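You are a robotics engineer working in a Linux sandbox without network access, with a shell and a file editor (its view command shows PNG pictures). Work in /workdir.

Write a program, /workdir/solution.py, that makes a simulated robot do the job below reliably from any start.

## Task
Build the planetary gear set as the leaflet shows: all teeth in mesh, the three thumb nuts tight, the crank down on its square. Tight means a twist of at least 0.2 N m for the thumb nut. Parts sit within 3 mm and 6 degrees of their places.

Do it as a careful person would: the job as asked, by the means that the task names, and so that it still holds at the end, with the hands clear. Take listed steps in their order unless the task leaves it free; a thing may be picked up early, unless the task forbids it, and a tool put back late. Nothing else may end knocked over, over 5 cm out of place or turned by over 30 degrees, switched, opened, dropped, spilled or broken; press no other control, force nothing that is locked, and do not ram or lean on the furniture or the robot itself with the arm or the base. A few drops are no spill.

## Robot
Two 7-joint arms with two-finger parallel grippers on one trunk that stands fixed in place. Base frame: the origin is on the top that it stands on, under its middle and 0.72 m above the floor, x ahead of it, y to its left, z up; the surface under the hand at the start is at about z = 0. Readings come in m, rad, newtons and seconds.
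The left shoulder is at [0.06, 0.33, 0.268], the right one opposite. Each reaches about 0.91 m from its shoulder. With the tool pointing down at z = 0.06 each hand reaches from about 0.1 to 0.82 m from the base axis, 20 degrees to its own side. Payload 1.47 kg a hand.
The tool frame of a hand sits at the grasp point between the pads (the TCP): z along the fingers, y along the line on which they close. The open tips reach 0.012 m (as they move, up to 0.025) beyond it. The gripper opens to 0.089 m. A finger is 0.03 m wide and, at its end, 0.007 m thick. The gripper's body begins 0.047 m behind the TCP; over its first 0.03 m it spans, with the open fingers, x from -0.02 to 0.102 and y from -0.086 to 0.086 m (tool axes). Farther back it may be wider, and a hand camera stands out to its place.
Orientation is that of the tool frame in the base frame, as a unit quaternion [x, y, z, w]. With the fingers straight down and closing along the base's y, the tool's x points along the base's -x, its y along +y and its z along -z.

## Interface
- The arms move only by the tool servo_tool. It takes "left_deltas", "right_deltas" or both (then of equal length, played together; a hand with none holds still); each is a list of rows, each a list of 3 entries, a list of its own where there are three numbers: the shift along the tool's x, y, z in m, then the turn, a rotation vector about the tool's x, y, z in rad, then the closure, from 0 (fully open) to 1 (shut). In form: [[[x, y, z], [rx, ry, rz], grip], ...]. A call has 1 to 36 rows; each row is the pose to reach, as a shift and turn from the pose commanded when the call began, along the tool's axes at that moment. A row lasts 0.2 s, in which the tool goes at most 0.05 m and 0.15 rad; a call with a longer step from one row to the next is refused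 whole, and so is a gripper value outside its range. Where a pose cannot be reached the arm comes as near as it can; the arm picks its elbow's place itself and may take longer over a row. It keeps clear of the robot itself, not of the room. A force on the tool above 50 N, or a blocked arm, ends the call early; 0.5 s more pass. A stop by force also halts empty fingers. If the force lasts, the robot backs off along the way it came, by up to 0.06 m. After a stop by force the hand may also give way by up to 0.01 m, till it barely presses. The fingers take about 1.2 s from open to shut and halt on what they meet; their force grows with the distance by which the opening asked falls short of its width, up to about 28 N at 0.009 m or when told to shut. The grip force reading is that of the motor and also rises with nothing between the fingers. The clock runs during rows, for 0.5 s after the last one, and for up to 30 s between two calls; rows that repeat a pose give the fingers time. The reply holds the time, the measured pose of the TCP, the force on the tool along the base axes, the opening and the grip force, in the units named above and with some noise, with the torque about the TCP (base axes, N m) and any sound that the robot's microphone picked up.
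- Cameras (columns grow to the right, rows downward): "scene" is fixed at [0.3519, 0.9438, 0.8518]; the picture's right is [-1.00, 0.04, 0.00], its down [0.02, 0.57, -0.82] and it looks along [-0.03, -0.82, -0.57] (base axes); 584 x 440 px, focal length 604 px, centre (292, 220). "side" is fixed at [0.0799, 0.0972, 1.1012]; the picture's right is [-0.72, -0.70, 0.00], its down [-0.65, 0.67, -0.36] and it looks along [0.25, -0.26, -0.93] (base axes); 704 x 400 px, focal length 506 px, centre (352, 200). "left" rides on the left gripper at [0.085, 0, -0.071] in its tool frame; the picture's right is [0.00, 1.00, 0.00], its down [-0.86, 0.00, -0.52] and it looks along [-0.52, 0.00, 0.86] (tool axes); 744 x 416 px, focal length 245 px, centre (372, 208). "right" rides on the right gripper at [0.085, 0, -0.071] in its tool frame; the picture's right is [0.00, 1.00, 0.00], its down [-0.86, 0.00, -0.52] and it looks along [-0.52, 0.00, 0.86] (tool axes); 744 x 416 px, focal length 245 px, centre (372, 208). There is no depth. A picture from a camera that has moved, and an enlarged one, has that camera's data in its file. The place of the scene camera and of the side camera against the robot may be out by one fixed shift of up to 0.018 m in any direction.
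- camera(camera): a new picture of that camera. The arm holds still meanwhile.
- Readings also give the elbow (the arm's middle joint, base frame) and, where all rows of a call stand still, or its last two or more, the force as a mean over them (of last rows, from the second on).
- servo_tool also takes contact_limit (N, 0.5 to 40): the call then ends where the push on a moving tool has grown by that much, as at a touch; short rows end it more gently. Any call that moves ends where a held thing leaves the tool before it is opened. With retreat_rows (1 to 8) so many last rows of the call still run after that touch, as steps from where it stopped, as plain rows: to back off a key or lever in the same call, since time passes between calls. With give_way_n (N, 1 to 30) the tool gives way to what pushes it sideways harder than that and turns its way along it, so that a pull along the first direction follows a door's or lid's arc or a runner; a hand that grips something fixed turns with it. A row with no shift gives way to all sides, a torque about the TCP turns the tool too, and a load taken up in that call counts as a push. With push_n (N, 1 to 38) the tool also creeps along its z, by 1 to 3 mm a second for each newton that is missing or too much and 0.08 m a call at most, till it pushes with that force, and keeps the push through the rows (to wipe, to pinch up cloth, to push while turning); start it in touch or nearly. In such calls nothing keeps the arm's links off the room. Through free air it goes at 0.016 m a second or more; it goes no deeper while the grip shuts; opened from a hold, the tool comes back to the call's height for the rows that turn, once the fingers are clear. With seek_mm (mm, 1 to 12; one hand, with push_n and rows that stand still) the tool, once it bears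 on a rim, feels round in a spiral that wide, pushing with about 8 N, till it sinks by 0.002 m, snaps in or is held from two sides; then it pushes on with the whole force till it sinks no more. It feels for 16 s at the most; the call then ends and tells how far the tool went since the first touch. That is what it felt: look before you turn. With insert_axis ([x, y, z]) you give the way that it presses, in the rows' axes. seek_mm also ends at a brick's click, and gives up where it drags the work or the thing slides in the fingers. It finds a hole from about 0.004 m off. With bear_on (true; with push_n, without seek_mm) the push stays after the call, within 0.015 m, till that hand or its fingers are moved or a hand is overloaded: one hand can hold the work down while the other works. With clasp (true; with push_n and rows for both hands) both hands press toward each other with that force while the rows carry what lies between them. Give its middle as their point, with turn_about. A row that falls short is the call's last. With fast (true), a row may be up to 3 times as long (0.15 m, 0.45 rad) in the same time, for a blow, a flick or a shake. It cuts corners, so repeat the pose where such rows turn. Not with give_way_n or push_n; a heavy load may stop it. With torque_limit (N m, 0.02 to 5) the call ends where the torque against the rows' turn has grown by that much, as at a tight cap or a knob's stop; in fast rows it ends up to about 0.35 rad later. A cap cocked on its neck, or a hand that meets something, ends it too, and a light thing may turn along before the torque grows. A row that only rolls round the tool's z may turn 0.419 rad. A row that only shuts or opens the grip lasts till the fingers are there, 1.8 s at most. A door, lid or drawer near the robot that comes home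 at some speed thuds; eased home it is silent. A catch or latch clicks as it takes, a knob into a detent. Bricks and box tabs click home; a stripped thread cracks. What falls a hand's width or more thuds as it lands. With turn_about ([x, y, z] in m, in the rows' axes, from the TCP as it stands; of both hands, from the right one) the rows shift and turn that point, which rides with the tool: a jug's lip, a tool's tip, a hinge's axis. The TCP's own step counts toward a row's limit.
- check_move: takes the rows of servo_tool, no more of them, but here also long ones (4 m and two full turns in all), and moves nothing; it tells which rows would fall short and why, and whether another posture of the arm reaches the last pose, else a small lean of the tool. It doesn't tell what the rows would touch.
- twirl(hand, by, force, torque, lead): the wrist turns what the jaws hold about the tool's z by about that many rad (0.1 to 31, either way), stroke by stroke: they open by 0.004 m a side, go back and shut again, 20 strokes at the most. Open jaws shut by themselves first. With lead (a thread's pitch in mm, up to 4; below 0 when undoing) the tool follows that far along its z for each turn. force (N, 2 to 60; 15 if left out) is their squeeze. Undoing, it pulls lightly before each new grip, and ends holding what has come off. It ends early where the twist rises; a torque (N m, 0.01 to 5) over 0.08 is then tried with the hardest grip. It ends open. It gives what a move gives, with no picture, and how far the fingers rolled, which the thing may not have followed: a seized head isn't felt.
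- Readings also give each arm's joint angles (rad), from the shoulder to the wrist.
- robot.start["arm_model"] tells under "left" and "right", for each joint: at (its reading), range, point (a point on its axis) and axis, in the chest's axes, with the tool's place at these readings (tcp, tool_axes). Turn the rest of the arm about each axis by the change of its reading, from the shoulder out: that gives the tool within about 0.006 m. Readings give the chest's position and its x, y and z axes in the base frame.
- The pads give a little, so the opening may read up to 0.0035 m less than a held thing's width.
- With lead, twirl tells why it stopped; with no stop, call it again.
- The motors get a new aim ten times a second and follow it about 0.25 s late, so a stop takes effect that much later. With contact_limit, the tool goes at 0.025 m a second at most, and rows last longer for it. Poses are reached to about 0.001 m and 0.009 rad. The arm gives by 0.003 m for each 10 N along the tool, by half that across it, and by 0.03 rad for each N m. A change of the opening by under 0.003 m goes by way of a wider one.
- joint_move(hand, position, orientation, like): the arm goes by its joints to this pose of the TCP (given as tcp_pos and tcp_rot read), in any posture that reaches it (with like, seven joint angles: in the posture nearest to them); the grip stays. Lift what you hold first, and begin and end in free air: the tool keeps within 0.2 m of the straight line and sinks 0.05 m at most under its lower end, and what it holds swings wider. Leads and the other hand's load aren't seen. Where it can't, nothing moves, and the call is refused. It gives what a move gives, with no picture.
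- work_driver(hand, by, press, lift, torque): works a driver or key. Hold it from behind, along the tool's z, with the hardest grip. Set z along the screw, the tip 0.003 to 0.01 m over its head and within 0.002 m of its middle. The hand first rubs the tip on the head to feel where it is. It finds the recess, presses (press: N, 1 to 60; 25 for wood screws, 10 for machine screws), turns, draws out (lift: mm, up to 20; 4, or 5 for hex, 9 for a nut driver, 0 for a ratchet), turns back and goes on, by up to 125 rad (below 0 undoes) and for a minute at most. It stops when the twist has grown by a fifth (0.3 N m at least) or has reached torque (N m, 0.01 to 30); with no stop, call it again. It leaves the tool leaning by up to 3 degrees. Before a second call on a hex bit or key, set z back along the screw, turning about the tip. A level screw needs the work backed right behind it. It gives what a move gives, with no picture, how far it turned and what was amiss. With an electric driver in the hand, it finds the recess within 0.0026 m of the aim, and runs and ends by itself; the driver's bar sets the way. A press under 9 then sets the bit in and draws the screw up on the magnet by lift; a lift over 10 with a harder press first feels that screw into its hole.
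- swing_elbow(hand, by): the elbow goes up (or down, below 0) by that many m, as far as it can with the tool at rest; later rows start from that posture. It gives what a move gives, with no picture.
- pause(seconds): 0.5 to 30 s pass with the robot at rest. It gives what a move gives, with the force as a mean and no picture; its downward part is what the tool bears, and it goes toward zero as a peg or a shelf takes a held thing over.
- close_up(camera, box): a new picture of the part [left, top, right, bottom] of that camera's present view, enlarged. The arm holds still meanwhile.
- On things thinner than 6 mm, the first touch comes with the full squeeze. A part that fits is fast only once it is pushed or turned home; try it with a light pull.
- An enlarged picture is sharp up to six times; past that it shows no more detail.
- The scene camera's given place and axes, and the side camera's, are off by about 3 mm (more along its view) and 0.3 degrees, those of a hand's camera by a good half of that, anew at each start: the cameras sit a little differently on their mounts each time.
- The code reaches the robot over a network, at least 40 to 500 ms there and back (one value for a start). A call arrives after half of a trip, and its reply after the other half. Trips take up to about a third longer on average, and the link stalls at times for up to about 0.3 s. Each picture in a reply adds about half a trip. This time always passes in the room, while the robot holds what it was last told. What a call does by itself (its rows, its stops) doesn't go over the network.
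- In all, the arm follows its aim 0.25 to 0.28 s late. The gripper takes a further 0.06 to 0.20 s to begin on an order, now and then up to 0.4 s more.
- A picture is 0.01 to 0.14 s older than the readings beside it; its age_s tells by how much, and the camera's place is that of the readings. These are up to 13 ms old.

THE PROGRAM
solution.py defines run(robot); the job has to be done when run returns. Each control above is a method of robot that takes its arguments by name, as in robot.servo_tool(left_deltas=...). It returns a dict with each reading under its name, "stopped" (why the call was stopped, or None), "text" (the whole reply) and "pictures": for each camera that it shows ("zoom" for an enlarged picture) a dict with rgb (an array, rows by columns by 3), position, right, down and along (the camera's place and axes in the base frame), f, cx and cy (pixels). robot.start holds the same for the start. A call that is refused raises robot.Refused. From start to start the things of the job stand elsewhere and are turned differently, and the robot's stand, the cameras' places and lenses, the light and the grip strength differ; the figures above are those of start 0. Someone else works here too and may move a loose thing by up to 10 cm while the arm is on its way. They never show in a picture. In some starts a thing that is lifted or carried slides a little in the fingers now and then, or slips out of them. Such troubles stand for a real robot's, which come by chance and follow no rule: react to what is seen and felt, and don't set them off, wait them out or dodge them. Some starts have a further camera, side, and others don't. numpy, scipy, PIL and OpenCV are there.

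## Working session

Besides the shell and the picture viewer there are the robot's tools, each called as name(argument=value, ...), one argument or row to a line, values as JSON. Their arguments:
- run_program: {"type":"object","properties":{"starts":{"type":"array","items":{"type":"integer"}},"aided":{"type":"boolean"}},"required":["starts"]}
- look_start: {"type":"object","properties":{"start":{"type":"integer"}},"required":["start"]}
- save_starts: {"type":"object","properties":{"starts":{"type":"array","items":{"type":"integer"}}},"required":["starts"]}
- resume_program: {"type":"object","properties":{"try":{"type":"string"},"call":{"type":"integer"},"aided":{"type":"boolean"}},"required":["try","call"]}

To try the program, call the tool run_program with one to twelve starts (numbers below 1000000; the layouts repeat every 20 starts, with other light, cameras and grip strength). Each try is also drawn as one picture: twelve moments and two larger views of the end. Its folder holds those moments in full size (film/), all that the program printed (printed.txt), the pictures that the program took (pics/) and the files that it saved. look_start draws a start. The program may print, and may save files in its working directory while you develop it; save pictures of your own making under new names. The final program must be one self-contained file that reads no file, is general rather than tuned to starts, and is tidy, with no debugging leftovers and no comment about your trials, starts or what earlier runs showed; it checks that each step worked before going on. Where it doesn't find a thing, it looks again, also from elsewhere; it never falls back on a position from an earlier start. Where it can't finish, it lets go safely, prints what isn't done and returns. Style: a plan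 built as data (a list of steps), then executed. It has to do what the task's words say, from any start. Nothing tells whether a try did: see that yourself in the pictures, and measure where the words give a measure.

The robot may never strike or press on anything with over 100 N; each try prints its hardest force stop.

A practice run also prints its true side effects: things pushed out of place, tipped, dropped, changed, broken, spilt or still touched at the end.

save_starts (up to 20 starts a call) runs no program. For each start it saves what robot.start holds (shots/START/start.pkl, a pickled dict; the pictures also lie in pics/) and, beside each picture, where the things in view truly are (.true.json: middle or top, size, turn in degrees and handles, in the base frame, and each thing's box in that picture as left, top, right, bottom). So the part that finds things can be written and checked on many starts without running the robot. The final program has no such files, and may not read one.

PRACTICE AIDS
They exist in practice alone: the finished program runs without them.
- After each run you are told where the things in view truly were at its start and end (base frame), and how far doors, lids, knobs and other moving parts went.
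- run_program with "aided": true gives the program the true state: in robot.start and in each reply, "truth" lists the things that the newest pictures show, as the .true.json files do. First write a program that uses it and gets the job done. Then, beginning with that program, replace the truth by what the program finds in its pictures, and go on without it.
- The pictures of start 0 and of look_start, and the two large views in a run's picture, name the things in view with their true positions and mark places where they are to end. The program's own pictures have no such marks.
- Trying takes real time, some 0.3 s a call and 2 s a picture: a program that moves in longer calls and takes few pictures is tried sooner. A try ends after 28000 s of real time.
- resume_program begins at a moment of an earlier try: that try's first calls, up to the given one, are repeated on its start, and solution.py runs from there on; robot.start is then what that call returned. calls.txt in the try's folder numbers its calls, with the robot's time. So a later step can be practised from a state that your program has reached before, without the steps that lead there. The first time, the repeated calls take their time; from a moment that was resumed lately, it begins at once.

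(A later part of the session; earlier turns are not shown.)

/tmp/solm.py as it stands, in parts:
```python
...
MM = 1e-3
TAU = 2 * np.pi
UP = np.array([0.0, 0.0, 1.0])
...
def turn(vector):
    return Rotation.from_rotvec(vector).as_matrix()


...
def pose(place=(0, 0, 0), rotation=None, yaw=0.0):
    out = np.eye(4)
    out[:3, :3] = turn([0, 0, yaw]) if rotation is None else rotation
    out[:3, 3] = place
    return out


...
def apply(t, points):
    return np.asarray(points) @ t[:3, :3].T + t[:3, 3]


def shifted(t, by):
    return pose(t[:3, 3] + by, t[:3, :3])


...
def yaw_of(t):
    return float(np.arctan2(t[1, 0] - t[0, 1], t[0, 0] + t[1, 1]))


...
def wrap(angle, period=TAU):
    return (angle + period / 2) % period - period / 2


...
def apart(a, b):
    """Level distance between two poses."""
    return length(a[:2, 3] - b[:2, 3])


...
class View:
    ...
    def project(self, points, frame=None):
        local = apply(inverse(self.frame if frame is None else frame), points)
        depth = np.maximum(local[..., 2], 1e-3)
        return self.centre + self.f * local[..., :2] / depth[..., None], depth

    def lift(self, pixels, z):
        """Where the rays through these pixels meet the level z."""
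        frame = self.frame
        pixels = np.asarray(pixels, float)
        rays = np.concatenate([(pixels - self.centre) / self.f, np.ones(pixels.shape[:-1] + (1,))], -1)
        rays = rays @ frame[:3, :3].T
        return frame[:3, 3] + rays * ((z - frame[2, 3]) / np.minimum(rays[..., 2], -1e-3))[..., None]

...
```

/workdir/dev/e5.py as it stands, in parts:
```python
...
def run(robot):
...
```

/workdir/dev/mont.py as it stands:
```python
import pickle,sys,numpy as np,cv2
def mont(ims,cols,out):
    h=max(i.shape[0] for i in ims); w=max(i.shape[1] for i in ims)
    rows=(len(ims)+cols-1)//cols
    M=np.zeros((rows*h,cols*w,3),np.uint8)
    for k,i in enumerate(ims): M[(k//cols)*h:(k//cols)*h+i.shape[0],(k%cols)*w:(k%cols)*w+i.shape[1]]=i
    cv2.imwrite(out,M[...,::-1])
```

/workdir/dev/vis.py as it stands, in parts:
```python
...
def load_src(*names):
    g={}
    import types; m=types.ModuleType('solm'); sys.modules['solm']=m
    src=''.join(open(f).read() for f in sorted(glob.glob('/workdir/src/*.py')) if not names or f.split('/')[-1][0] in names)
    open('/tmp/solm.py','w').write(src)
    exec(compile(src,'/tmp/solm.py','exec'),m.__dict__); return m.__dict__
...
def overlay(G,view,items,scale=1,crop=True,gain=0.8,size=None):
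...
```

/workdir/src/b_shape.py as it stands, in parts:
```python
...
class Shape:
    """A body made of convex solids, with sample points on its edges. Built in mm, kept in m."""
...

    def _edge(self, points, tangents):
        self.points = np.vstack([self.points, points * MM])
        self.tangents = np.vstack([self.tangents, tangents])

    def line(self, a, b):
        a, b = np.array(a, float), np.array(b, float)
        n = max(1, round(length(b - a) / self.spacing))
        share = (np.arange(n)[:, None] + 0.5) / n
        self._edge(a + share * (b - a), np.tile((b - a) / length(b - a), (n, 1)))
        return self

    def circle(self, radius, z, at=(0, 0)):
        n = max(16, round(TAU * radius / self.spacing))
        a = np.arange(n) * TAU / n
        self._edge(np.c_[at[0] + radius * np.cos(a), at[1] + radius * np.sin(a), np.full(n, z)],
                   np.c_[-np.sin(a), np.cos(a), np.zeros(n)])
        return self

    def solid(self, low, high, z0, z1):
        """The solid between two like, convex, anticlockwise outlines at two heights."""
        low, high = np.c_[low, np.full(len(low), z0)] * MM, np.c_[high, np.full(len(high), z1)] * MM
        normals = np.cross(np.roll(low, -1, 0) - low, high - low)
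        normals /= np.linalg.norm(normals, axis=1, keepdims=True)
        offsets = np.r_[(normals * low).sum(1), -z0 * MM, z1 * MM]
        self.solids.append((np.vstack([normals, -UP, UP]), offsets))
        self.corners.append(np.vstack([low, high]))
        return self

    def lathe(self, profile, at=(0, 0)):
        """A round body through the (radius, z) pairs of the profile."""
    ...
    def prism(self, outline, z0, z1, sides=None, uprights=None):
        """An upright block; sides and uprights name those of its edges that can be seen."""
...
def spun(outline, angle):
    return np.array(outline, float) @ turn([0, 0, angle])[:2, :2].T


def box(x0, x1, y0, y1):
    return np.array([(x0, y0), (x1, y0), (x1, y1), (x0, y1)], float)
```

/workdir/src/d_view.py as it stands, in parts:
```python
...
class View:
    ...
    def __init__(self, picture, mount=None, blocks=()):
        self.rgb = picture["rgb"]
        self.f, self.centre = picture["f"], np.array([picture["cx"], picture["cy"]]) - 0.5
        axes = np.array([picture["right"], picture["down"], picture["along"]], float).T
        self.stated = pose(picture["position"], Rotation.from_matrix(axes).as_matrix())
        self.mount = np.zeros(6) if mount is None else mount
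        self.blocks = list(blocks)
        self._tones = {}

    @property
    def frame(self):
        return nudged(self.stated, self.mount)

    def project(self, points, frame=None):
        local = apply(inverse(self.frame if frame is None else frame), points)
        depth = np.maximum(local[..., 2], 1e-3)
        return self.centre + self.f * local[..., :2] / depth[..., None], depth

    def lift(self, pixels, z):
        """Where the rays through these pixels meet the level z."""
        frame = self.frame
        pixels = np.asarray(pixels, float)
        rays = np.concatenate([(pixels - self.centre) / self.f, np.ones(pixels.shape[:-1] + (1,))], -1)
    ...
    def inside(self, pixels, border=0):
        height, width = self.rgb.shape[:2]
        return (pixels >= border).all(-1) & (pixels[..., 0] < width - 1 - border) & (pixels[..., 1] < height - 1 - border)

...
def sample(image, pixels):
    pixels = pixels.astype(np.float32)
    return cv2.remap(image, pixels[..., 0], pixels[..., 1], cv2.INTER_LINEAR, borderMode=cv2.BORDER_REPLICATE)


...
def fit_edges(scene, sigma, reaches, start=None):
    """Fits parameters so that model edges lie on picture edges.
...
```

View /workdir/pics/s33.png

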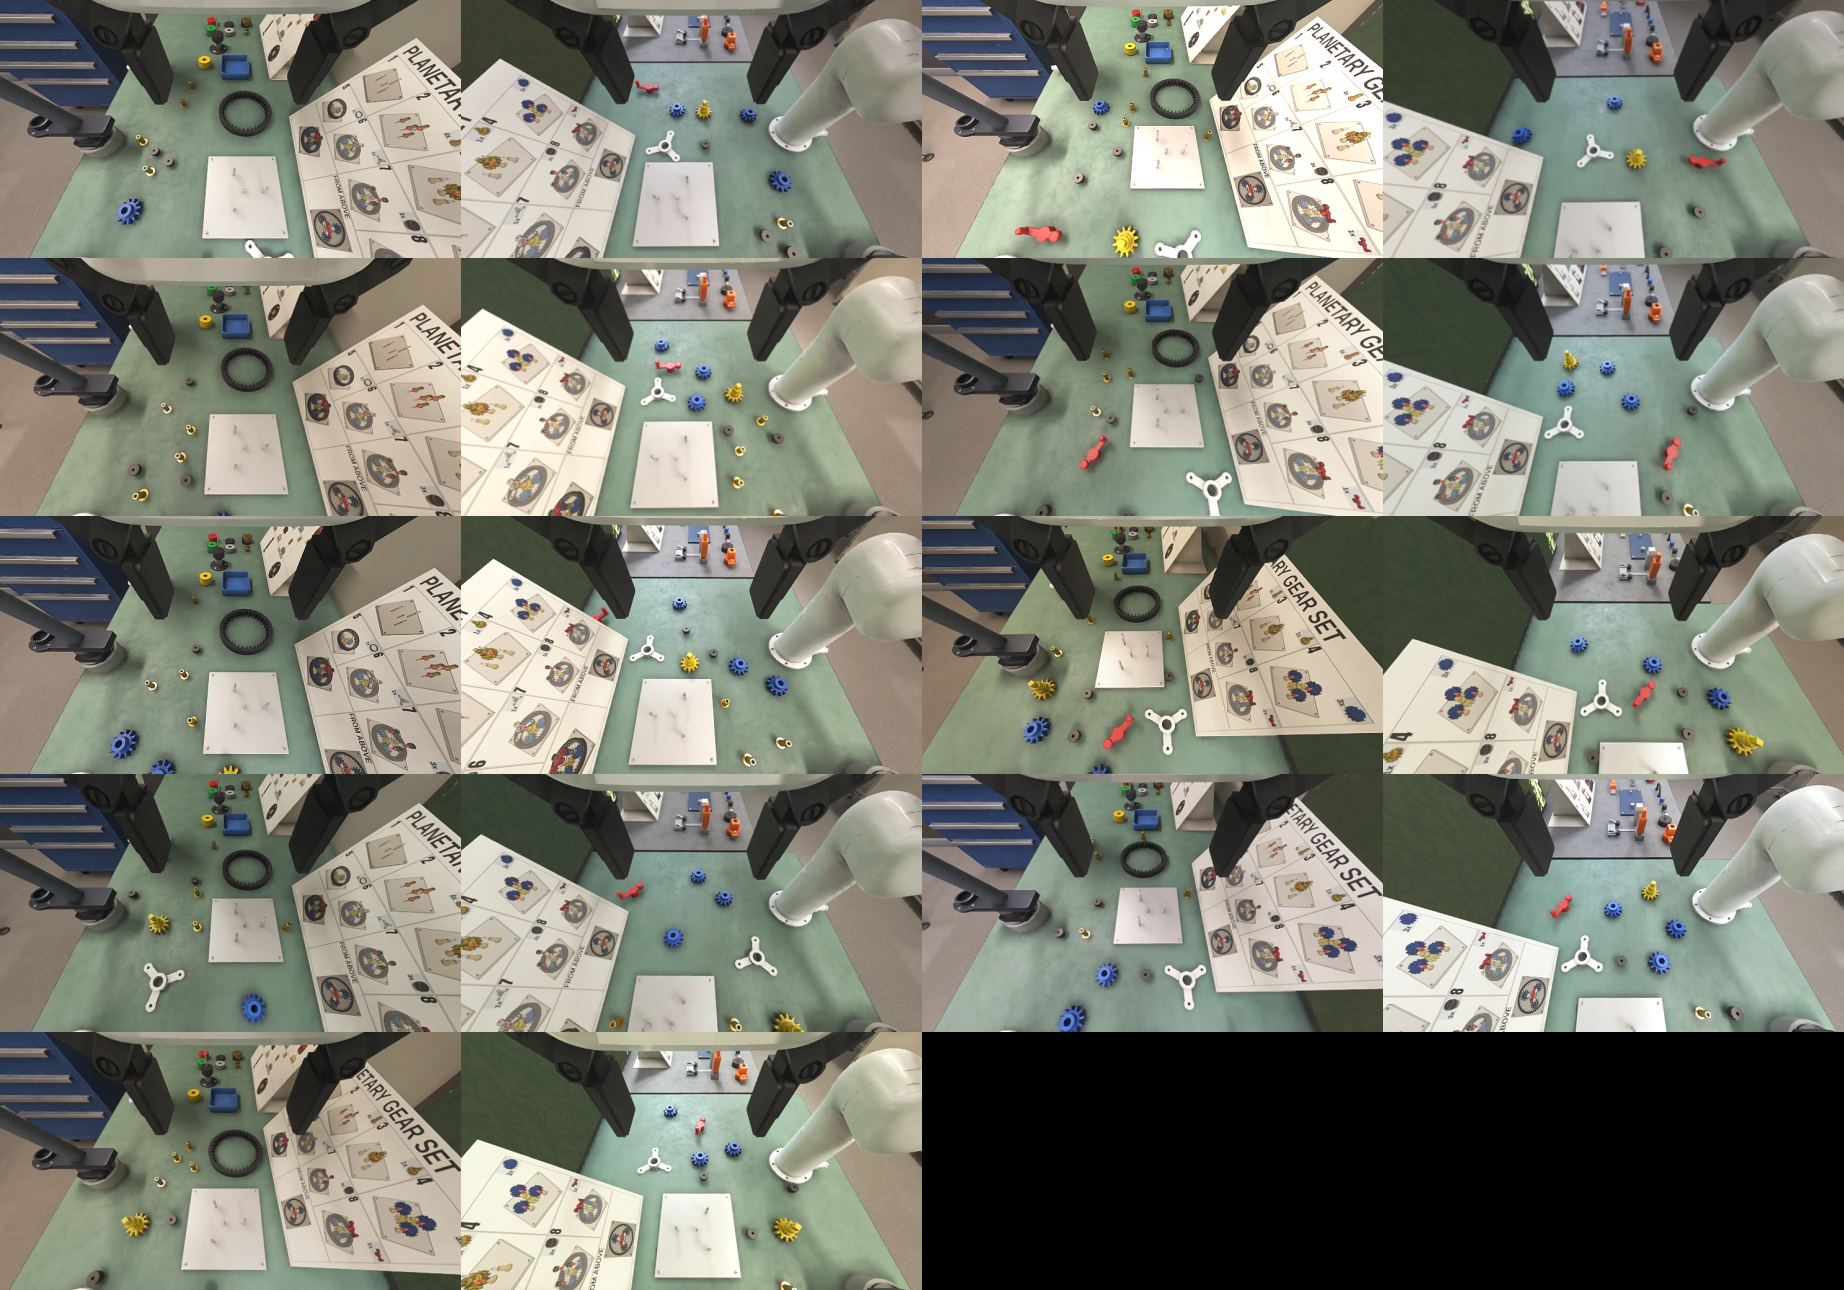

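```bash
cd /workdir; cat > src/c_parts.py <<'EOF'
# ---------------------------------------------------------------- the parts (mm; origin in the middle of the underside)

PLATE_TOP, STUD_CIRCLE, STUD_TOP = 9.0, 48.0, 66.5
FLANGE, BUSH_TOP, BRIDGE_ARM, SUN_SHOULDER = 2.5, 35.5, 5.1, 49.7


def plate_shape():
    shape = Shape(4).prism(box(-94.6, 94.6, -94.6, 94.6), 0, PLATE_TOP, uprights=())
    shape.spacing = 1.5
    shape.lathe([(2.8, PLATE_TOP), (2.8, 41.5)])
    for k in range(3):
        shape.lathe([(2.8, PLATE_TOP), (2.8, STUD_TOP)], spun((STUD_CIRCLE, 0), k * TAU / 3))
    for k in range(4):
        shape.circle(2.7, PLATE_TOP, spun((86.3, 86.3), k * TAU / 4))
    return shape


def bush_shape():
    shape = Shape(1).lathe([(11.1, 0), (11.1, FLANGE)]).lathe([(6.95, FLANGE), (6.95, 33.3), (5.7, BUSH_TOP)])
    return shape.bore(3.5, 0, BUSH_TOP)


def gear_shape():
    shape = Shape(1.4).lathe([(19, 0), (19, 17.5)]).lathe([(13.8, 17.5), (13.8, 31.7)])
    tooth = [(18.5, -1.6), (22.7, -1.5), (27.55, -0.9), (27.55, 0.9), (22.7, 1.5), (18.5, 1.6)]
    for k in range(12):
        shape.prism(spun(tooth, k * TAU / 12), 0, 17.5, sides=range(5), uprights=(2, 3))
    return shape


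def planet_shape():
    return gear_shape().bore(7.4, 0, 31.7)


def sun_shape():
    shape = gear_shape().lathe([(10.9, 31.7), (10.9, SUN_SHOULDER)]).bore(7.4, 0)
    return shape.prism(box(-5.6, 5.6, -5.6, 5.6), SUN_SHOULDER, 65.2)


def ring_shape():
    shape = Shape(2.5).circle(87.2, 0).circle(87.2, 23.1).circle(77.4, 23.1)
    tooth, wall = [(77.4, 2.6), (69.2, 1.35), (69.2, -1.35), (77.4, -2.6)], [(77.2, 6.8), (77.2, -6.8), (86.9, -7.6), (86.9, 7.6)]
    for k in range(36):
        shape.prism(spun(tooth, k * TAU / 36), 0, 23.1, sides=range(3), uprights=(1, 2))
        shape.solid(spun(wall, k * TAU / 36), spun(wall, k * TAU / 36), 0, 23.1)
    return shape


def bridge_shape():
    shape = Shape(1.4).lathe([(19, 0), (19, 15.2)]).bore(11.8, 0, 15.2)
    for k in range(3):
        boss = spun((STUD_CIRCLE, 0), k * TAU / 3)
        shape.prism(spun(box(15, 44, -9, 9), k * TAU / 3), 0, BRIDGE_ARM, sides=(0, 2), uprights=())
        shape.lathe([(11, 0), (11, BRIDGE_ARM)], boss).bore(3.55, 0, BRIDGE_ARM, at=boss)
    return shape


def nut_shape():
    return Shape(1).lathe([(9.7, 0), (9.7, 9.1)]).lathe([(12.6, 9.1), (12.6, 21.5)]).bore(3.3, 0, 21.5)


def crank_shape():
    shape = Shape(1.2).lathe([(13.4, 0), (13.4, 24.5)])
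    shape.prism(box(-26.3, 45.3, -6.65, 6.65), 18.7, 24.5, sides=(0, 1, 2), uprights=(1, 2))
    shape.lathe([(6.7, 24.5), (6.7, 45.6), (4.85, 49.5)], (39, 0))
    return shape.lathe([(9, 16), (9, 29), (8.1, 30.4)], (-26.3, 0))


def leaflet_shape():
    """The leaning board on its stand; the origin is the middle of its foot."""
    shape = Shape(12).solid(box(0, 193, -210, 210), box(185, 193, -210, 210), 0, 265)
    corners = [(0, -210, 4), (0, 210, 4), (185, 210, 265), (185, -210, 265)]
    for a, b in zip(corners, corners[1:] + corners[:1]):
        shape.line(a, b)
    return shape
EOF
python3 - <<'EOF'
import re
p='/workdir/src/b_shape.py'; s=open(p).read()
s=s.replace('''    def solid(self, low''','''    def bore(self, radius, *ends, at=(0, 0)):
        for z in ends:
            self.circle(radius, z, at)
        return self

    def solid(self, low''')
open(p,'w').write(s)
EOF
cat > dev/tru.py <<'EOF'
from vis import *
NAMES={'flanged bush':'bush','sun gear':'sun','planet gear':'planet','ring gear':'ring','gear bridge':'bridge','crank':'crank','thumb nut':'nut','gear set leaflet':'leaflet'}
def conv(G,t):
    k=NAMES.get(t['name']); c=np.array(t['centre']); a=np.radians(t['yaw']); h=G['heading']
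    if k is None: return None
    if k=='bridge': a+=np.pi/2; c=c-0.012*h(a)
    if k=='crank': c=c-0.005*h(a)
    if k=='leaflet': a=G['wrap'](a,np.pi/2); c=c-0.0965*h(a)
    return k,G['pose']([c[0],c[1],0],yaw=a)
def truth(G,s):
    T={}
    for f in glob.glob(f'/workdir/shots/{s%20}/pics/*.true.json'):
        for t in json.load(open(f))['things']: T[(t['name'],tuple(t['centre']))]=t
    return [x for x in (conv(G,t) for t in T.values()) if x]
def views(G,s,run='008'):
    d=pickle.load(open(f'/workdir/runs/{run}_start{s}/data.pkl','rb'))
    return [G['View'](x['pic'],None,[(G['finger_shape'](x['opening']),x['now'])]) for x in d]
STARTS=(20,21,23,24,26,27,30,33,35,38)
EOF
cat > dev/c1.py <<'EOF'
from tru import *
G=load_src('a','b','c','d','f'); globals().update({k:v for k,v in G.items() if not k.startswith('__')})
SH={k:G[k+'_shape']() for k in NAMES.values()}
def sil(v,s,P):
    m=np.zeros(v.rgb.shape[:2],np.uint8)
    for c in s.corners:
        px=v.project(apply(P,c))[0]
        if abs(px).max()<5000: cv2.fillConvexPoly(m,cv2.convexHull(np.round(px*16).astype(np.int32)),1,8,4)
    return m
acc={k:[] for k in list(SH)+['mat']}
for s in STARTS:
    T=truth(G,s)
    for i,v in enumerate(views(G,s)):
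        im=np.log(cv2.GaussianBlur(v.rgb.astype(np.float32),(0,0),.7)+6)
        f=np.dstack([im[...,0]-im[...,1],im[...,2]-im[...,1],im[...,1]])
        yy,xx=np.mgrid[:416,:744]; g=v.lift(np.dstack([xx,yy]),0)
        area=(g[...,0]>.05)&(g[...,0]<.7)&(g[...,1]>-.58)&(g[...,1]<.45)
        fm=sil(v,*v.blocks[0])>0
        green=area&~fm&(f[...,0]<-.12)&(f[...,1]<0.05)
        m=np.median(f[green],0)
        if i in(1,3): print(s,i,m,np.percentile(f[green]-m,[2,98],axis=0).T.ravel())
        lf=[sil(v,SH[k],P)>0 for k,P in T if k=='leaflet']
        for k,P in T:
            q=cv2.erode(sil(v,SH[k],P),np.ones((3,3)))>0; q&=~fm
            if k!='leaflet' and lf: q&=~lf[0]
            if q.sum()>20: acc[k].append((f[q]-m)[np.random.randint(q.sum(),size=200)])
        acc['mat'].append((f[green]-m)[np.random.randint(green.sum(),size=2000)])
out=[]
for k in acc:
    a=np.vstack(acc[k]); print(k,np.percentile(a,[10,50,90],axis=0).T.ravel())
    for (i,j,r) in((0,1,[[-1,1.6],[-1.8,1.2]]),(0,2,[[-1,1.6],[-2,1.2]])):
        h=np.histogram2d(a[:,j],a[:,i],bins=(150,130),range=r[::-1])[0]; h=(255*(h/h.max())**.35).astype(np.uint8)
        h=cv2.resize(np.dstack([h]*3),None,fx=2,fy=2)[::-1].copy()
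        for t in np.arange(-2,2,.5):
            X=int((t-r[0][0])/(r[0][1]-r[0][0])*260); Y=300-int((t-r[1][0])/(r[1][1]-r[1][0])*300); c=(255,0,0) if t==0 else (0,70,0)
            cv2.line(h,(X,0),(X,300),c); cv2.line(h,(0,Y),(260,Y),c)
        cv2.putText(h,k+' '+'uvl'[j],(5,15),0,.5,(255,255,0)); out.append(h)
mont(out,6,'/workdir/pics/col.png')
EOF
cd dev; python3 c1.py
```

```text
20 1 [-0.13  -0.123  5.148] [-0.016  0.01  -0.047  0.022 -0.367  0.142]
20 3 [-0.124 -0.113  4.944] [-0.011  0.004 -0.012  0.009 -0.078  0.093]
21 1 [-0.137 -0.137  4.996] [-0.035  0.017 -0.04   0.039 -0.517  0.142]
21 3 [-0.138 -0.093  5.026] [-0.042  0.017 -0.035  0.082 -0.327  0.116]
23 1 [-0.134 -0.134  5.225] [-0.027  0.014 -0.05   0.025 -0.314  0.139]
23 3 [-0.155 -0.089  5.016] [-0.05   0.034 -0.035  0.094 -0.374  0.104]
24 1 [-0.131 -0.174  4.896] [-0.016  0.01  -0.026  0.032 -0.344  0.145]
24 3 [-0.14  -0.131  5.14 ] [-0.022  0.019 -0.043  0.069 -0.263  0.135]
26 1 [-0.14  -0.137  4.991] [-0.044  0.02  -0.058  0.032 -0.462  0.186]
26 3 [-0.158 -0.093  5.072] [-0.06   0.035 -0.047  0.093 -0.343  0.171]
27 1 [-0.142 -0.146  4.877] [-0.031  0.021 -0.036  0.043 -0.442  0.224]
27 3 [-0.137 -0.112  5.123] [-0.031  0.016 -0.049  0.082 -0.27   0.188]
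30 1 [-0.137 -0.159  5.021] [-0.025  0.016 -0.141  0.028 -0.776  0.132]
30 3 [-0.14  -0.119  5.096] [-0.043  0.019 -0.076  0.066 -0.795  0.139]
33 1 [-0.145 -0.158  4.82 ] [-0.044  0.024 -0.031  0.03  -0.476  0.134]
33 3 [-0.149 -0.129  4.98 ] [-0.043  0.028 -0.029  0.078 -0.359  0.143]
35 1 [-0.143 -0.09   4.962] [-0.035  0.022 -0.041  0.023 -0.372  0.182]
35 3 [-0.159 -0.078  5.159] [-0.054  0.034 -0.024  0.064 -0.357  0.131]
38 1 [-0.139 -0.135  4.966] [-0.046  0.019 -0.072  0.027 -0.397  0.169]
38 3 [-0.141 -0.136  5.181] [-0.058  0.021 -0.066  0.087 -0.354  0.183]
bush [ 0.156  0.281  0.402 -0.75  -0.462 -0.053 -0.726 -0.266  0.369]
sun [ 0.213  0.295  0.35  -1.384 -0.923 -0.438 -0.487 -0.027  0.28 ]
planet [-0.302 -0.139 -0.015  0.36   0.561  0.712 -1.121 -0.478 -0.018]
ring [ 0.081  0.164  0.202  0.041  0.095  0.125 -1.276 -0.818 -0.523]
bridge [ 0.121  0.145  0.172  0.037  0.09   0.136 -0.224  0.401  0.548]
crank [ 0.544  0.931  1.21   0.026  0.08   0.172 -1.128 -0.544 -0.121]
nut [ 0.108  0.196  0.239 -0.025  0.041  0.092 -1.054 -0.372 -0.089]
leaflet [ 0.157  0.192  0.232 -0.015  0.048  0.077 -0.379  0.304  0.44 ]
mat [-0.026  0.     0.017 -0.023  0.     0.034 -0.188  0.     0.116]
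```

View /workdir/pics/col.png

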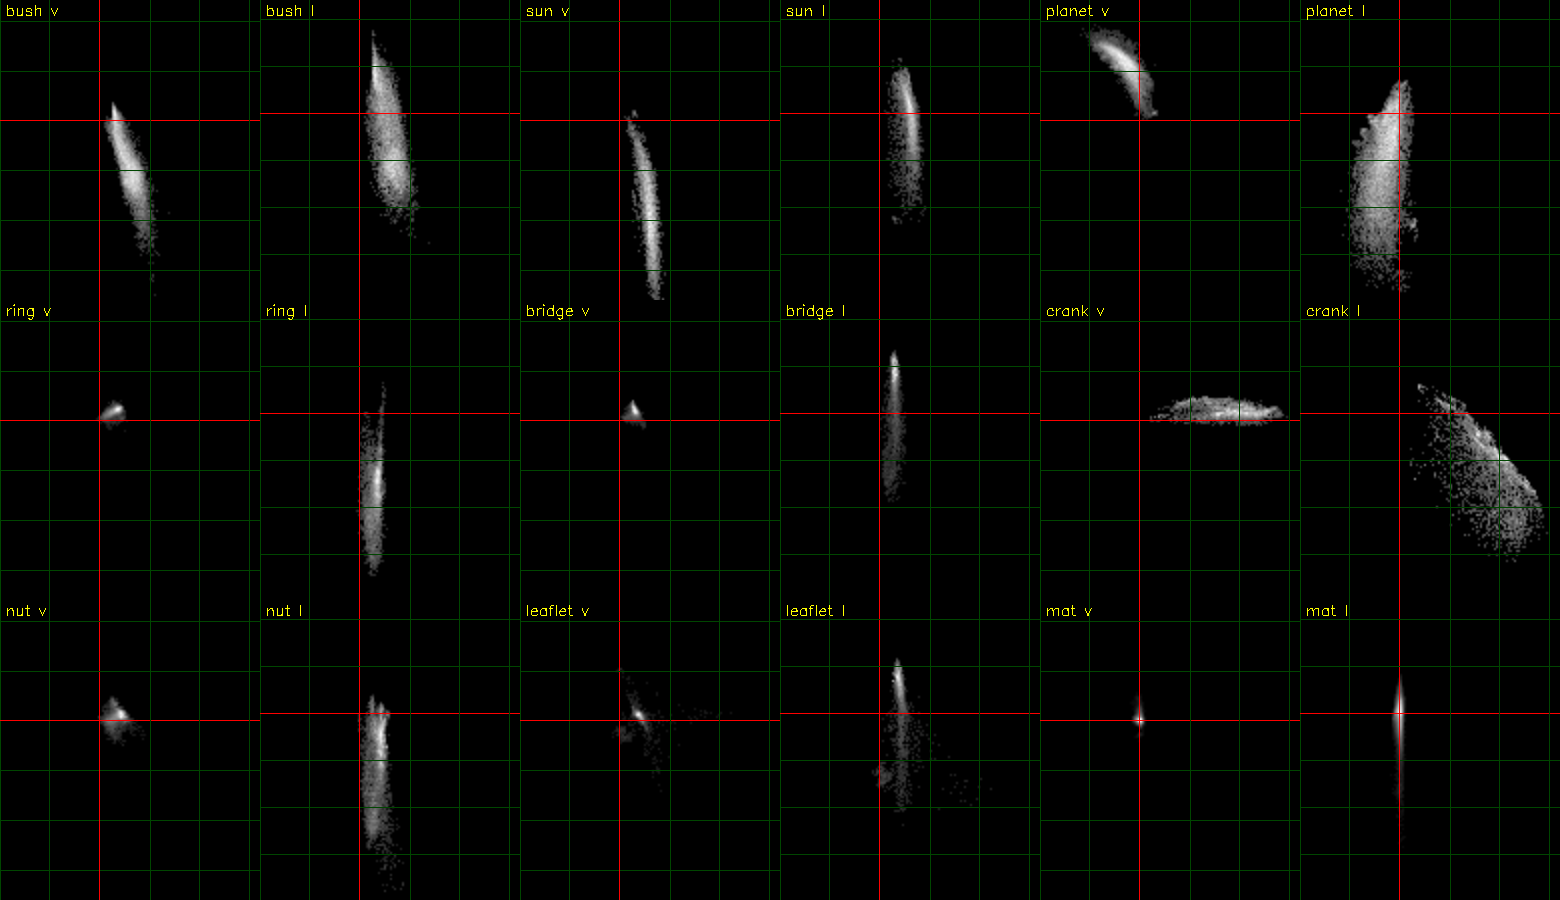

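```bash
cd /workdir/dev; cat > c2.py <<'EOF'
from tru import *
G=load_src('a','b','c','d','f'); globals().update({k:v for k,v in G.items() if not k.startswith('__')})
out=[]
for s,i in((20,3),(24,1),(30,1),(23,3),(38,4),(33,1)):
    v=views(G,s)[i]
    im=np.log(cv2.GaussianBlur(v.rgb.astype(np.float32),(0,0),.8)+6)
    g=im[...,1]-.6*im[...,0]-.4*im[...,2]
    out.append(cv2.applyColorMap(np.clip((g+.1)/.35*255,0,255).astype(np.uint8),cv2.COLORMAP_TURBO)[::-1,::-1,::-1])
mont(out,2,'/workdir/pics/col.png')
EOF
python3 c2.py
```

```text
(no output)
```

View /workdir/pics/col.png

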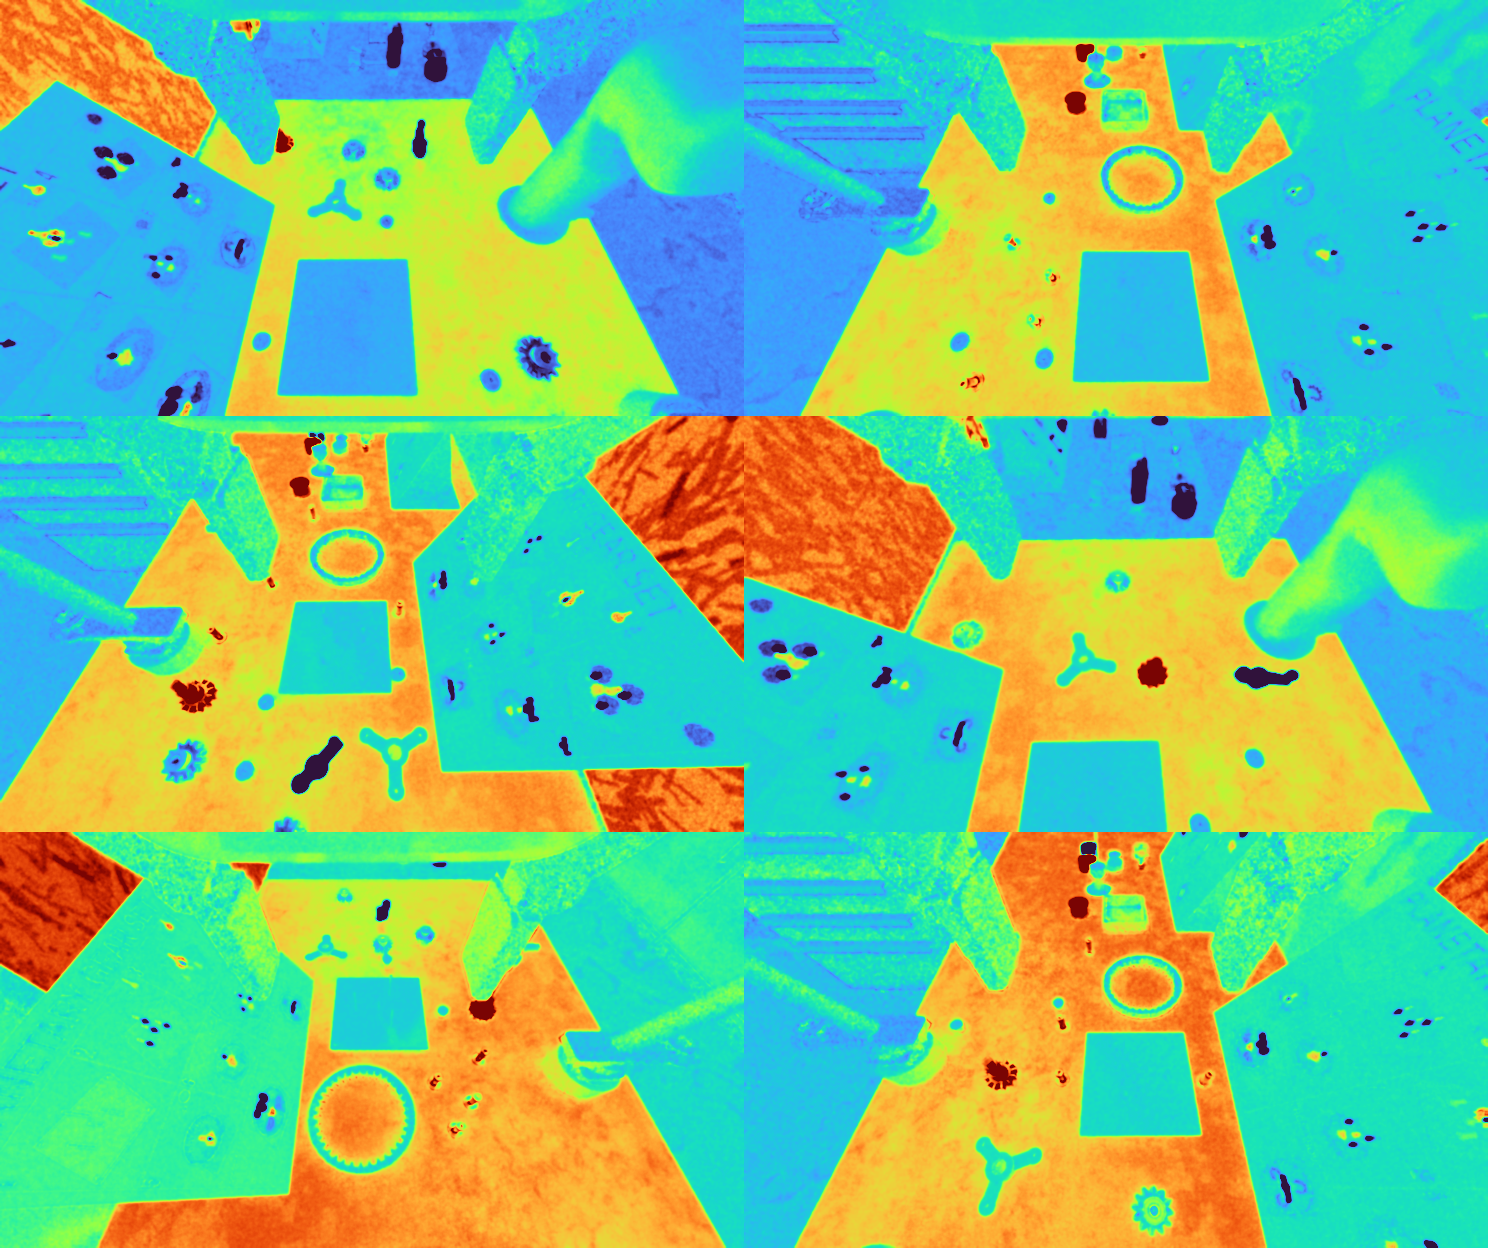

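```bash
cd /workdir; cat >> src/c_parts.py <<'EOF'


@dataclass(frozen=True)
class Kind:
    """What a part looks like. It looks the same again after a turn by its period (0: after any turn)."""
    name: str
    count: int
    shape: Shape
    colour: str
    period: float
    trials: int


PLATE = Kind("plate", 1, plate_shape(), "pale", TAU, 24)
BUSH = Kind("bush", 4, bush_shape(), "yellow", 0, 1)
SUN = Kind("sun gear", 1, sun_shape(), "yellow", TAU / 4, 9)
PLANET = Kind("planet gear", 3, planet_shape(), "blue", TAU / 12, 3)
RING = Kind("ring gear", 1, ring_shape(), "dark", TAU / 36, 3)
BRIDGE = Kind("bridge", 1, bridge_shape(), "pale", TAU / 3, 12)
NUT = Kind("thumb nut", 3, nut_shape(), "dark", 0, 1)
CRANK = Kind("crank", 1, crank_shape(), "red", TAU, 36)
PARTS = (BUSH, SUN, PLANET, RING, BRIDGE, NUT, CRANK)
LEAFLET = leaflet_shape()
EOF
cat > src/e_find.py <<'EOF'
# ---------------------------------------------------------------- finding things on the mat

BENCH = np.array([[-0.02, -0.72], [0.8, 0.62]])


def on_bench(points):
    return ((points[..., :2] > BENCH[0]) & (points[..., :2] < BENCH[1])).all(-1)


def silhouette(view, shape, place, window=None):
    """The pixels that the shape covers, in the whole picture or in a window (left, top, right, bottom) of it."""
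    left, top, right, bottom = (0, 0, *view.rgb.shape[1::-1]) if window is None else window
    mask = np.zeros((bottom - top, right - left), np.uint8)
    pixels = np.clip(view.project(apply(place, np.vstack(shape.corners)))[0] - (left, top), -2000, 2000)
    for some in np.split(np.round(pixels * 16).astype(np.int32), np.cumsum([len(c) for c in shape.corners])[:-1]):
        cv2.fillConvexPoly(mask, cv2.convexHull(some), 1, cv2.LINE_8, 4)
    return mask > 0


def colour_masks(view):
    """Sorts the pixels by how they differ from the green mat around them."""
    if view.masks is None:
        r, g, b = np.moveaxis(np.log(cv2.GaussianBlur(view.rgb.astype(np.float32), (0, 0), 0.8) + 6), -1, 0)
        tint = np.dstack([r - g, b - g, g])
        seen = np.ones(g.shape, bool)
        for shape, place in view.blocks:
            seen &= ~silhouette(view, shape, place)
        mat = seen & on_bench(view.lift(np.dstack(np.indices(g.shape)[::-1]), 0)) & (g > np.percentile(g, 90) - 1.1)
        mat &= (np.abs(r - b) < 0.2) & (g - 0.6 * r - 0.4 * b > 0.07)
        usual = np.median(tint[mat], axis=0) if mat.any() else np.median(tint, axis=(0, 1))
        change = tint - usual
        for _ in range(3):
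            mat = seen & (np.linalg.norm(change[..., :2], axis=-1) < 0.05) & (np.abs(change[..., 2]) < 0.8)
            known = cv2.resize(np.dstack([tint - usual, np.ones_like(g)]) * mat[..., None], None, fx=0.125, fy=0.125,
                               interpolation=cv2.INTER_AREA)
            known = cv2.resize(cv2.GaussianBlur(known, (0, 0), 2.5), g.shape[::-1])
            change = tint - usual - known[..., :3] / (known[..., 3:] + 0.02)
        red, blue, light = np.moveaxis(change, -1, 0)
        other = seen & (np.hypot(np.hypot(red, blue), 0.08 * light) > 0.08)
        masks = {"red": (red > 0.45) & (blue > -0.2), "blue": blue - red > 0.22, "yellow": (blue < -0.14) & (red > 0.08)}
        grey = ~(masks["red"] | masks["blue"] | masks["yellow"])
        masks.update(pale=grey & (light > 0.05), dark=grey & (light < 0.1), other=other)
        view.masks = {name: mask & other for name, mask in masks.items()} | {"mat": seen & ~other, "seen": seen}
    return view.masks


def blobs(view, colour):
    """Patches that are mostly of that colour: (window, mask in the window)."""
    masks = colour_masks(view)
    for mask in (masks["other"], masks[colour]):
        _, labels, stats, _ = cv2.connectedComponentsWithStats(mask.astype(np.uint8), connectivity=4)
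        for label in np.flatnonzero(stats[1:, 4] > 30) + 1:
            x, y, width, height, area = stats[label]
            room = 4 + max(width, height) // 3
            window = max(x - room, 0), max(y - room, 0), min(x + width + room, mask.shape[1]), min(y + height + room, mask.shape[0])
            cut = np.s_[window[1]:window[3], window[0]:window[2]]
            patch = labels[cut] == label
            if (patch & masks[colour][cut]).sum() > 0.35 * area:
                yield window, patch


def overlay_blob(view, shape, rest, window, patch):
    """Slides the resting shape over the mat till it covers the patch; returns the overlap and the pose."""
    def ground(mask):
        return view.lift(np.argwhere(mask).mean(0)[::-1] + window[:2], middle[2])

    middle = apply(rest, shape.middle)
    place = shifted(rest, ground(patch) - middle)
    for _ in range(2):
        cover = silhouette(view, shape, place, window)
        if not on_bench(place[:3, 3]) or not 0.4 < cover.sum() / patch.sum() < 2.5:
            return 0.0, place
        place = shifted(place, ground(patch) - ground(cover))
    cover = silhouette(view, shape, place, window)
    return (cover & patch).sum() / (cover | patch).sum(), place


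def refit(views, shape, place, others=(), reaches=(3, 2, 1.2, 0.8)):
    """Fits the level position and the turn of a resting thing to the edges in the views."""
    def moved(values):
        return pose(place[:3, 3] + [*values[:2], 0], turn(UP * values[2]) @ place[:3, :3])

    fit = fit_edges(lambda values: [(view, view.frame, shape, moved(values), others) for view in views],
                    [5 * MM, 5 * MM, 0.15], reaches)
    return moved(fit.values), fit


@dataclass(eq=False)
class Thing:
    kind: Kind
    place: np.ndarray
    merit: float = 0.0


def spot(view, kinds):
    """The things of these kinds that the view shows."""
    found = []
    for kind in kinds:
        for window, patch in blobs(view, kind.colour):
            tried = [overlay_blob(view, kind.shape, pose(), window, patch)]
            if tried[0][0] == 0:
                continue
            tried += [overlay_blob(view, kind.shape, pose(yaw=kind.period * k / kind.trials), window, patch)
                      for k in range(1, kind.trials)]
            best = max(overlap for overlap, _ in tried)
            for overlap, place in sorted(tried, key=lambda trial: -trial[0])[:4]:
                if overlap > max(0.5, best - 0.06):
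                    place, fit = refit([view], kind.shape, place)
                    found.append(Thing(kind, place, overlap * fit.support))
                    found[-1].dbg = (overlap, fit.support)
    return distinct(found)


def distinct(things):
    """Of things that claim the same spot, only the best."""
    kept = []
    for thing in sorted(things, key=lambda thing: -thing.merit):
        if all(apart(thing.place, other.place) > 0.018 for other in kept):
            kept.append(thing)
    return kept


def find_leaflets(views):
    """Searches the bench for pale leaning boards with the mat before and beside their foot."""
    across = np.linspace(-0.2, 0.2, 11)
    board = np.array([(0.185 * up, y, 0.265 * up) for up in (0.04, 0.3) for y in across])
    ground = np.array([(-0.01, y, 0) for y in across] + [(x, side * y, 0) for x in (0.01, 0.03) for side in (-1, 1) for y in (0.22, 0.235)])
    spots = np.array([(x, y, 0) for x in np.arange(0.3, BENCH[1, 0], 0.008) for y in np.arange(*BENCH[:, 1], 0.008)])
    score = np.ones(len(spots))
    for points, colour in ((board, "pale"), (ground, "mat")):
        hits, looks = np.zeros((2, len(spots), len(points)))
        for view in views:
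            pixels, masks = view.project(spots[:, None] + points)[0], colour_masks(view)
            seen = view.inside(pixels) * sample(masks["seen"].astype(np.float32), pixels)
            looks += seen
            hits += seen * sample(masks[colour].astype(np.float32), pixels)
        score *= (hits / (looks + 0.2)).mean(1)
    boards = []
    while score.max() > 0.25:
        best = spots[score.argmax()]
        place, fit = refit(views, LEAFLET, pose(best), reaches=(14, 9, 5, 3))
        boards.append((place, score.max(), fit.support))
        score[np.abs(spots[:, 1] - best[1]) < 0.42] = 0
    return boards
EOF
python3 - <<'EOF'
p='/workdir/src/b_shape.py'; s=open(p).read()
s=s.replace('''    def _edge(''','''    @property
    def middle(self):
        corners = np.vstack(self.corners)
        return np.array([0, 0, corners[:, 2].max() / 2])

    def _edge(''')
open(p,'w').write(s)
p='/workdir/src/d_view.py'; s=open(p).read()
s=s.replace("        self._tones = {}\n","        self.masks, self._tones = None, {}\n")
open(p,'w').write(s)
EOF
cat > dev/c3.py <<'EOF'
from tru import *
import time
G=load_src('a','b','c','d','e','f'); globals().update({k:v for k,v in G.items() if not k.startswith('__')})
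KN={'bush':BUSH,'sun':SUN,'planet':PLANET,'ring':RING,'bridge':BRIDGE,'nut':NUT,'crank':CRANK}
for s in [int(a) for a in sys.argv[1:]] or STARTS:
    T=truth(G,s); V=views(G,s); t0=time.time()
    F=[spot(v,(PLATE,)+PARTS) for v in V]; t1=time.time()
    L=find_leaflets(V); print('==',s,round(t1-t0,1),round(time.time()-t1,1),[(P[:2,3],round(yaw_of(P),3),round(a,2),round(b,2)) for P,a,b in L],[(P[:2,3],round(yaw_of(P),3)) for k,P in T if k=='leaflet'])
    used=set(); line=[]
    for k,P in T:
        if k=='leaflet': continue
        m=[t for f in F for t in f if t.kind is KN[k] and apart(t.place,P)<.012]; used|={id(t) for t in m}
        b=max(m,key=lambda t:t.merit) if m else None
        line.append(f"{k}:{len(m)}"+(f" {b.dbg[0]:.2f}*{b.dbg[1]:.2f} e{apart(b.place,P)*1000:.0f}"+(f"/{np.degrees(wrap(yaw_of(b.place)-yaw_of(P),b.kind.period)):.0f}" if b.kind.period else '') if m else ' MISSING'))
    print('  ',' | '.join(sorted(line)))
    print('   extra',[(t.kind.name,np.round(t.place[:2,3],2).tolist(),round(t.merit,2)) +((round(np.degrees(yaw_of(t.place))),) if t.kind is PLATE else ()) for f in F for t in f if id(t) not in used and t.merit>.22])
EOF
cd dev; python3 c3.py 20 30 33 2>&1 | sed 's/np.float64//g'
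```

```text
== 20 18.7 0.7 [(array([ 0.57 , -0.141]), 0.003, (0.7), 0.62), (array([0.528, 0.495]), 0.001, (0.58), 0.69)] [(array([ 0.569, -0.14 ]), 0.0)]
   bridge:2 0.83*0.84 e2/-0 | bush:2 0.85*0.82 e1 | bush:2 0.86*0.97 e2 | bush:2 0.91*0.93 e2 | bush:3 0.87*0.78 e1 | crank:3 0.83*0.64 e1/1 | nut:3 0.80*0.96 e2 | nut:3 0.85*0.93 e2 | nut:3 0.91*0.90 e2 | planet:3 0.88*0.73 e2/-1 | planet:3 0.90*0.69 e3/-0 | planet:3 0.91*0.76 e2/1 | ring:2 0.80*0.75 e2/0 | sun:2 0.90*0.60 e2/29
   extra [('plate', [0.41, -0.14], (0.64), 0), ('thumb nut', [0.72, -0.29], (0.28)), ('plate', [0.41, -0.14], (0.8), 0), ('plate', [0.41, -0.14], (0.8), 0)]
== 30 19.2 0.7 [(array([0.468, 0.009]), 0.011, (0.75), 0.4), (array([0.426, 0.6  ]), 0.001, (0.58), 0.53)] [(array([0.468, 0.01 ]), 0.0)]
   bridge:3 0.94*0.91 e3/0 | bush:2 0.88*0.85 e2 | bush:2 0.90*0.91 e2 | bush:2 0.92*0.76 e3 | bush:3 0.86*0.81 e3 | crank:3 0.86*0.64 e3/2 | nut:1 0.74*0.74 e3 | nut:3 0.87*0.96 e4 | nut:3 0.87*0.97 e3 | planet:2 0.92*0.79 e3/-1 | planet:3 0.90*0.69 e2/-2 | planet:4 0.89*0.67 e2/-1 | ring:2 0.71*0.75 e3/0 | sun:3 0.90*0.80 e3/-1
   extra [('plate', [0.3, 0.01], (0.78), 0), ('bush', [0.78, 0.1], (0.33)), ('bush', [0.75, -0.17], (0.31)), ('thumb nut', [0.66, -0.08], (0.3)), ('plate', [0.31, 0.01], (0.8), 0), ('bush', [0.78, -0.25], (0.29)), ('sun gear', [0.09, -0.65], (0.24))]
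== 33 18.1 0.6 [(array([ 0.567, -0.103]), -0.031, (0.76), 0.59), (array([0.529, 0.6  ]), -0.0, (0.54), 0.62)] []
   bridge:3 0.94*0.82 e2/0 | bush:2 0.87*0.87 e2 | bush:2 0.94*0.91 e5 | bush:3 0.91*0.90 e2 | bush:3 0.93*0.77 e3 | crank:3 0.91*0.70 e2/0 | nut:2 0.86*0.83 e5 | nut:2 0.88*0.91 e3 | nut:3 0.84*0.92 e6 | planet:3 0.87*0.69 e3/-2 | planet:3 0.89*0.67 e1/-1 | planet:3 0.89*0.70 e2/-0 | ring:2 0.82*0.66 e4/-0 | sun:3 0.91*0.68 e5/3
   extra [('plate', [0.41, -0.04], (0.66), 0), ('thumb nut', [0.62, -0.02], (0.49)), ('plate', [0.41, -0.05], (0.33), -90), ('sun gear', [0.19, -0.72], (0.23)), ('plate', [0.41, -0.04], (0.79), 0)]
```

```bash
cd /workdir/dev; cat > c4.py <<'EOF'
from tru import *
import time,cProfile,pstats
G=load_src('a','b','c','d','e','f'); globals().update({k:v for k,v in G.items() if not k.startswith('__')})
out=[]
for s in (20,30):
    V=views(G,s); L=find_leaflets(V)
    for i in (0,1,3,4): out.append(overlay(G,V[i],[(LEAFLET,P) for P,_,_ in L],crop=False,gain=1))
mont(out,2,'/workdir/pics/col.png')
cProfile.run('[spot(v,(PLATE,)+PARTS) for v in V]','/tmp/prof'); pstats.Stats('/tmp/prof').sort_stats('cumtime').print_stats(16)
EOF
python3 c4.py | cut -c1-130 | tail -22
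```

```text
   Ordered by: cumulative time
   List reduced from 195 to 16 due to restriction <16>

   ncalls  tottime  percall  cumtime  percall filename:lineno(function)
        1    0.000    0.000   20.290   20.290 {built-in method builtins.exec}
        1    0.000    0.000   20.289   20.289 <string>:1(<module>)
        5    0.027    0.005   20.289    4.058 /tmp/solm.py:526(spot)
      174    0.004    0.000   14.784    0.085 /tmp/solm.py:509(refit)
      174    0.517    0.003   14.758    0.085 /tmp/solm.py:391(fit_edges)
      696    0.219    0.000    8.370    0.012 /tmp/solm.py:341(visible_edges)
     1392    3.686    0.003    6.835    0.005 /tmp/solm.py:162(hides)
     1586    0.081    0.000    4.857    0.003 /tmp/solm.py:493(overlay_blob)
      696    0.229    0.000    4.205    0.006 /tmp/solm.py:368(match_edges)
    55606    4.113    0.000    4.113    0.000 {method 'reduce' of 'numpy.ufunc' objects}
      696    0.484    0.001    3.809    0.005 /tmp/solm.py:353(edge_profiles)
     3380    0.355    0.000    2.402    0.001 /tmp/solm.py:441(silhouette)
     1392    0.062    0.000    2.214    0.002 {built-in method builtins.sum}
     2784    0.827    0.000    2.149    0.001 /tmp/solm.py:363(<genexpr>)
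     5174    0.085    0.000    1.880    0.000 /tmp/solm.py:495(ground)
      696    0.017    0.000    1.861    0.003 /tmp/solm.py:318(blocked)
```

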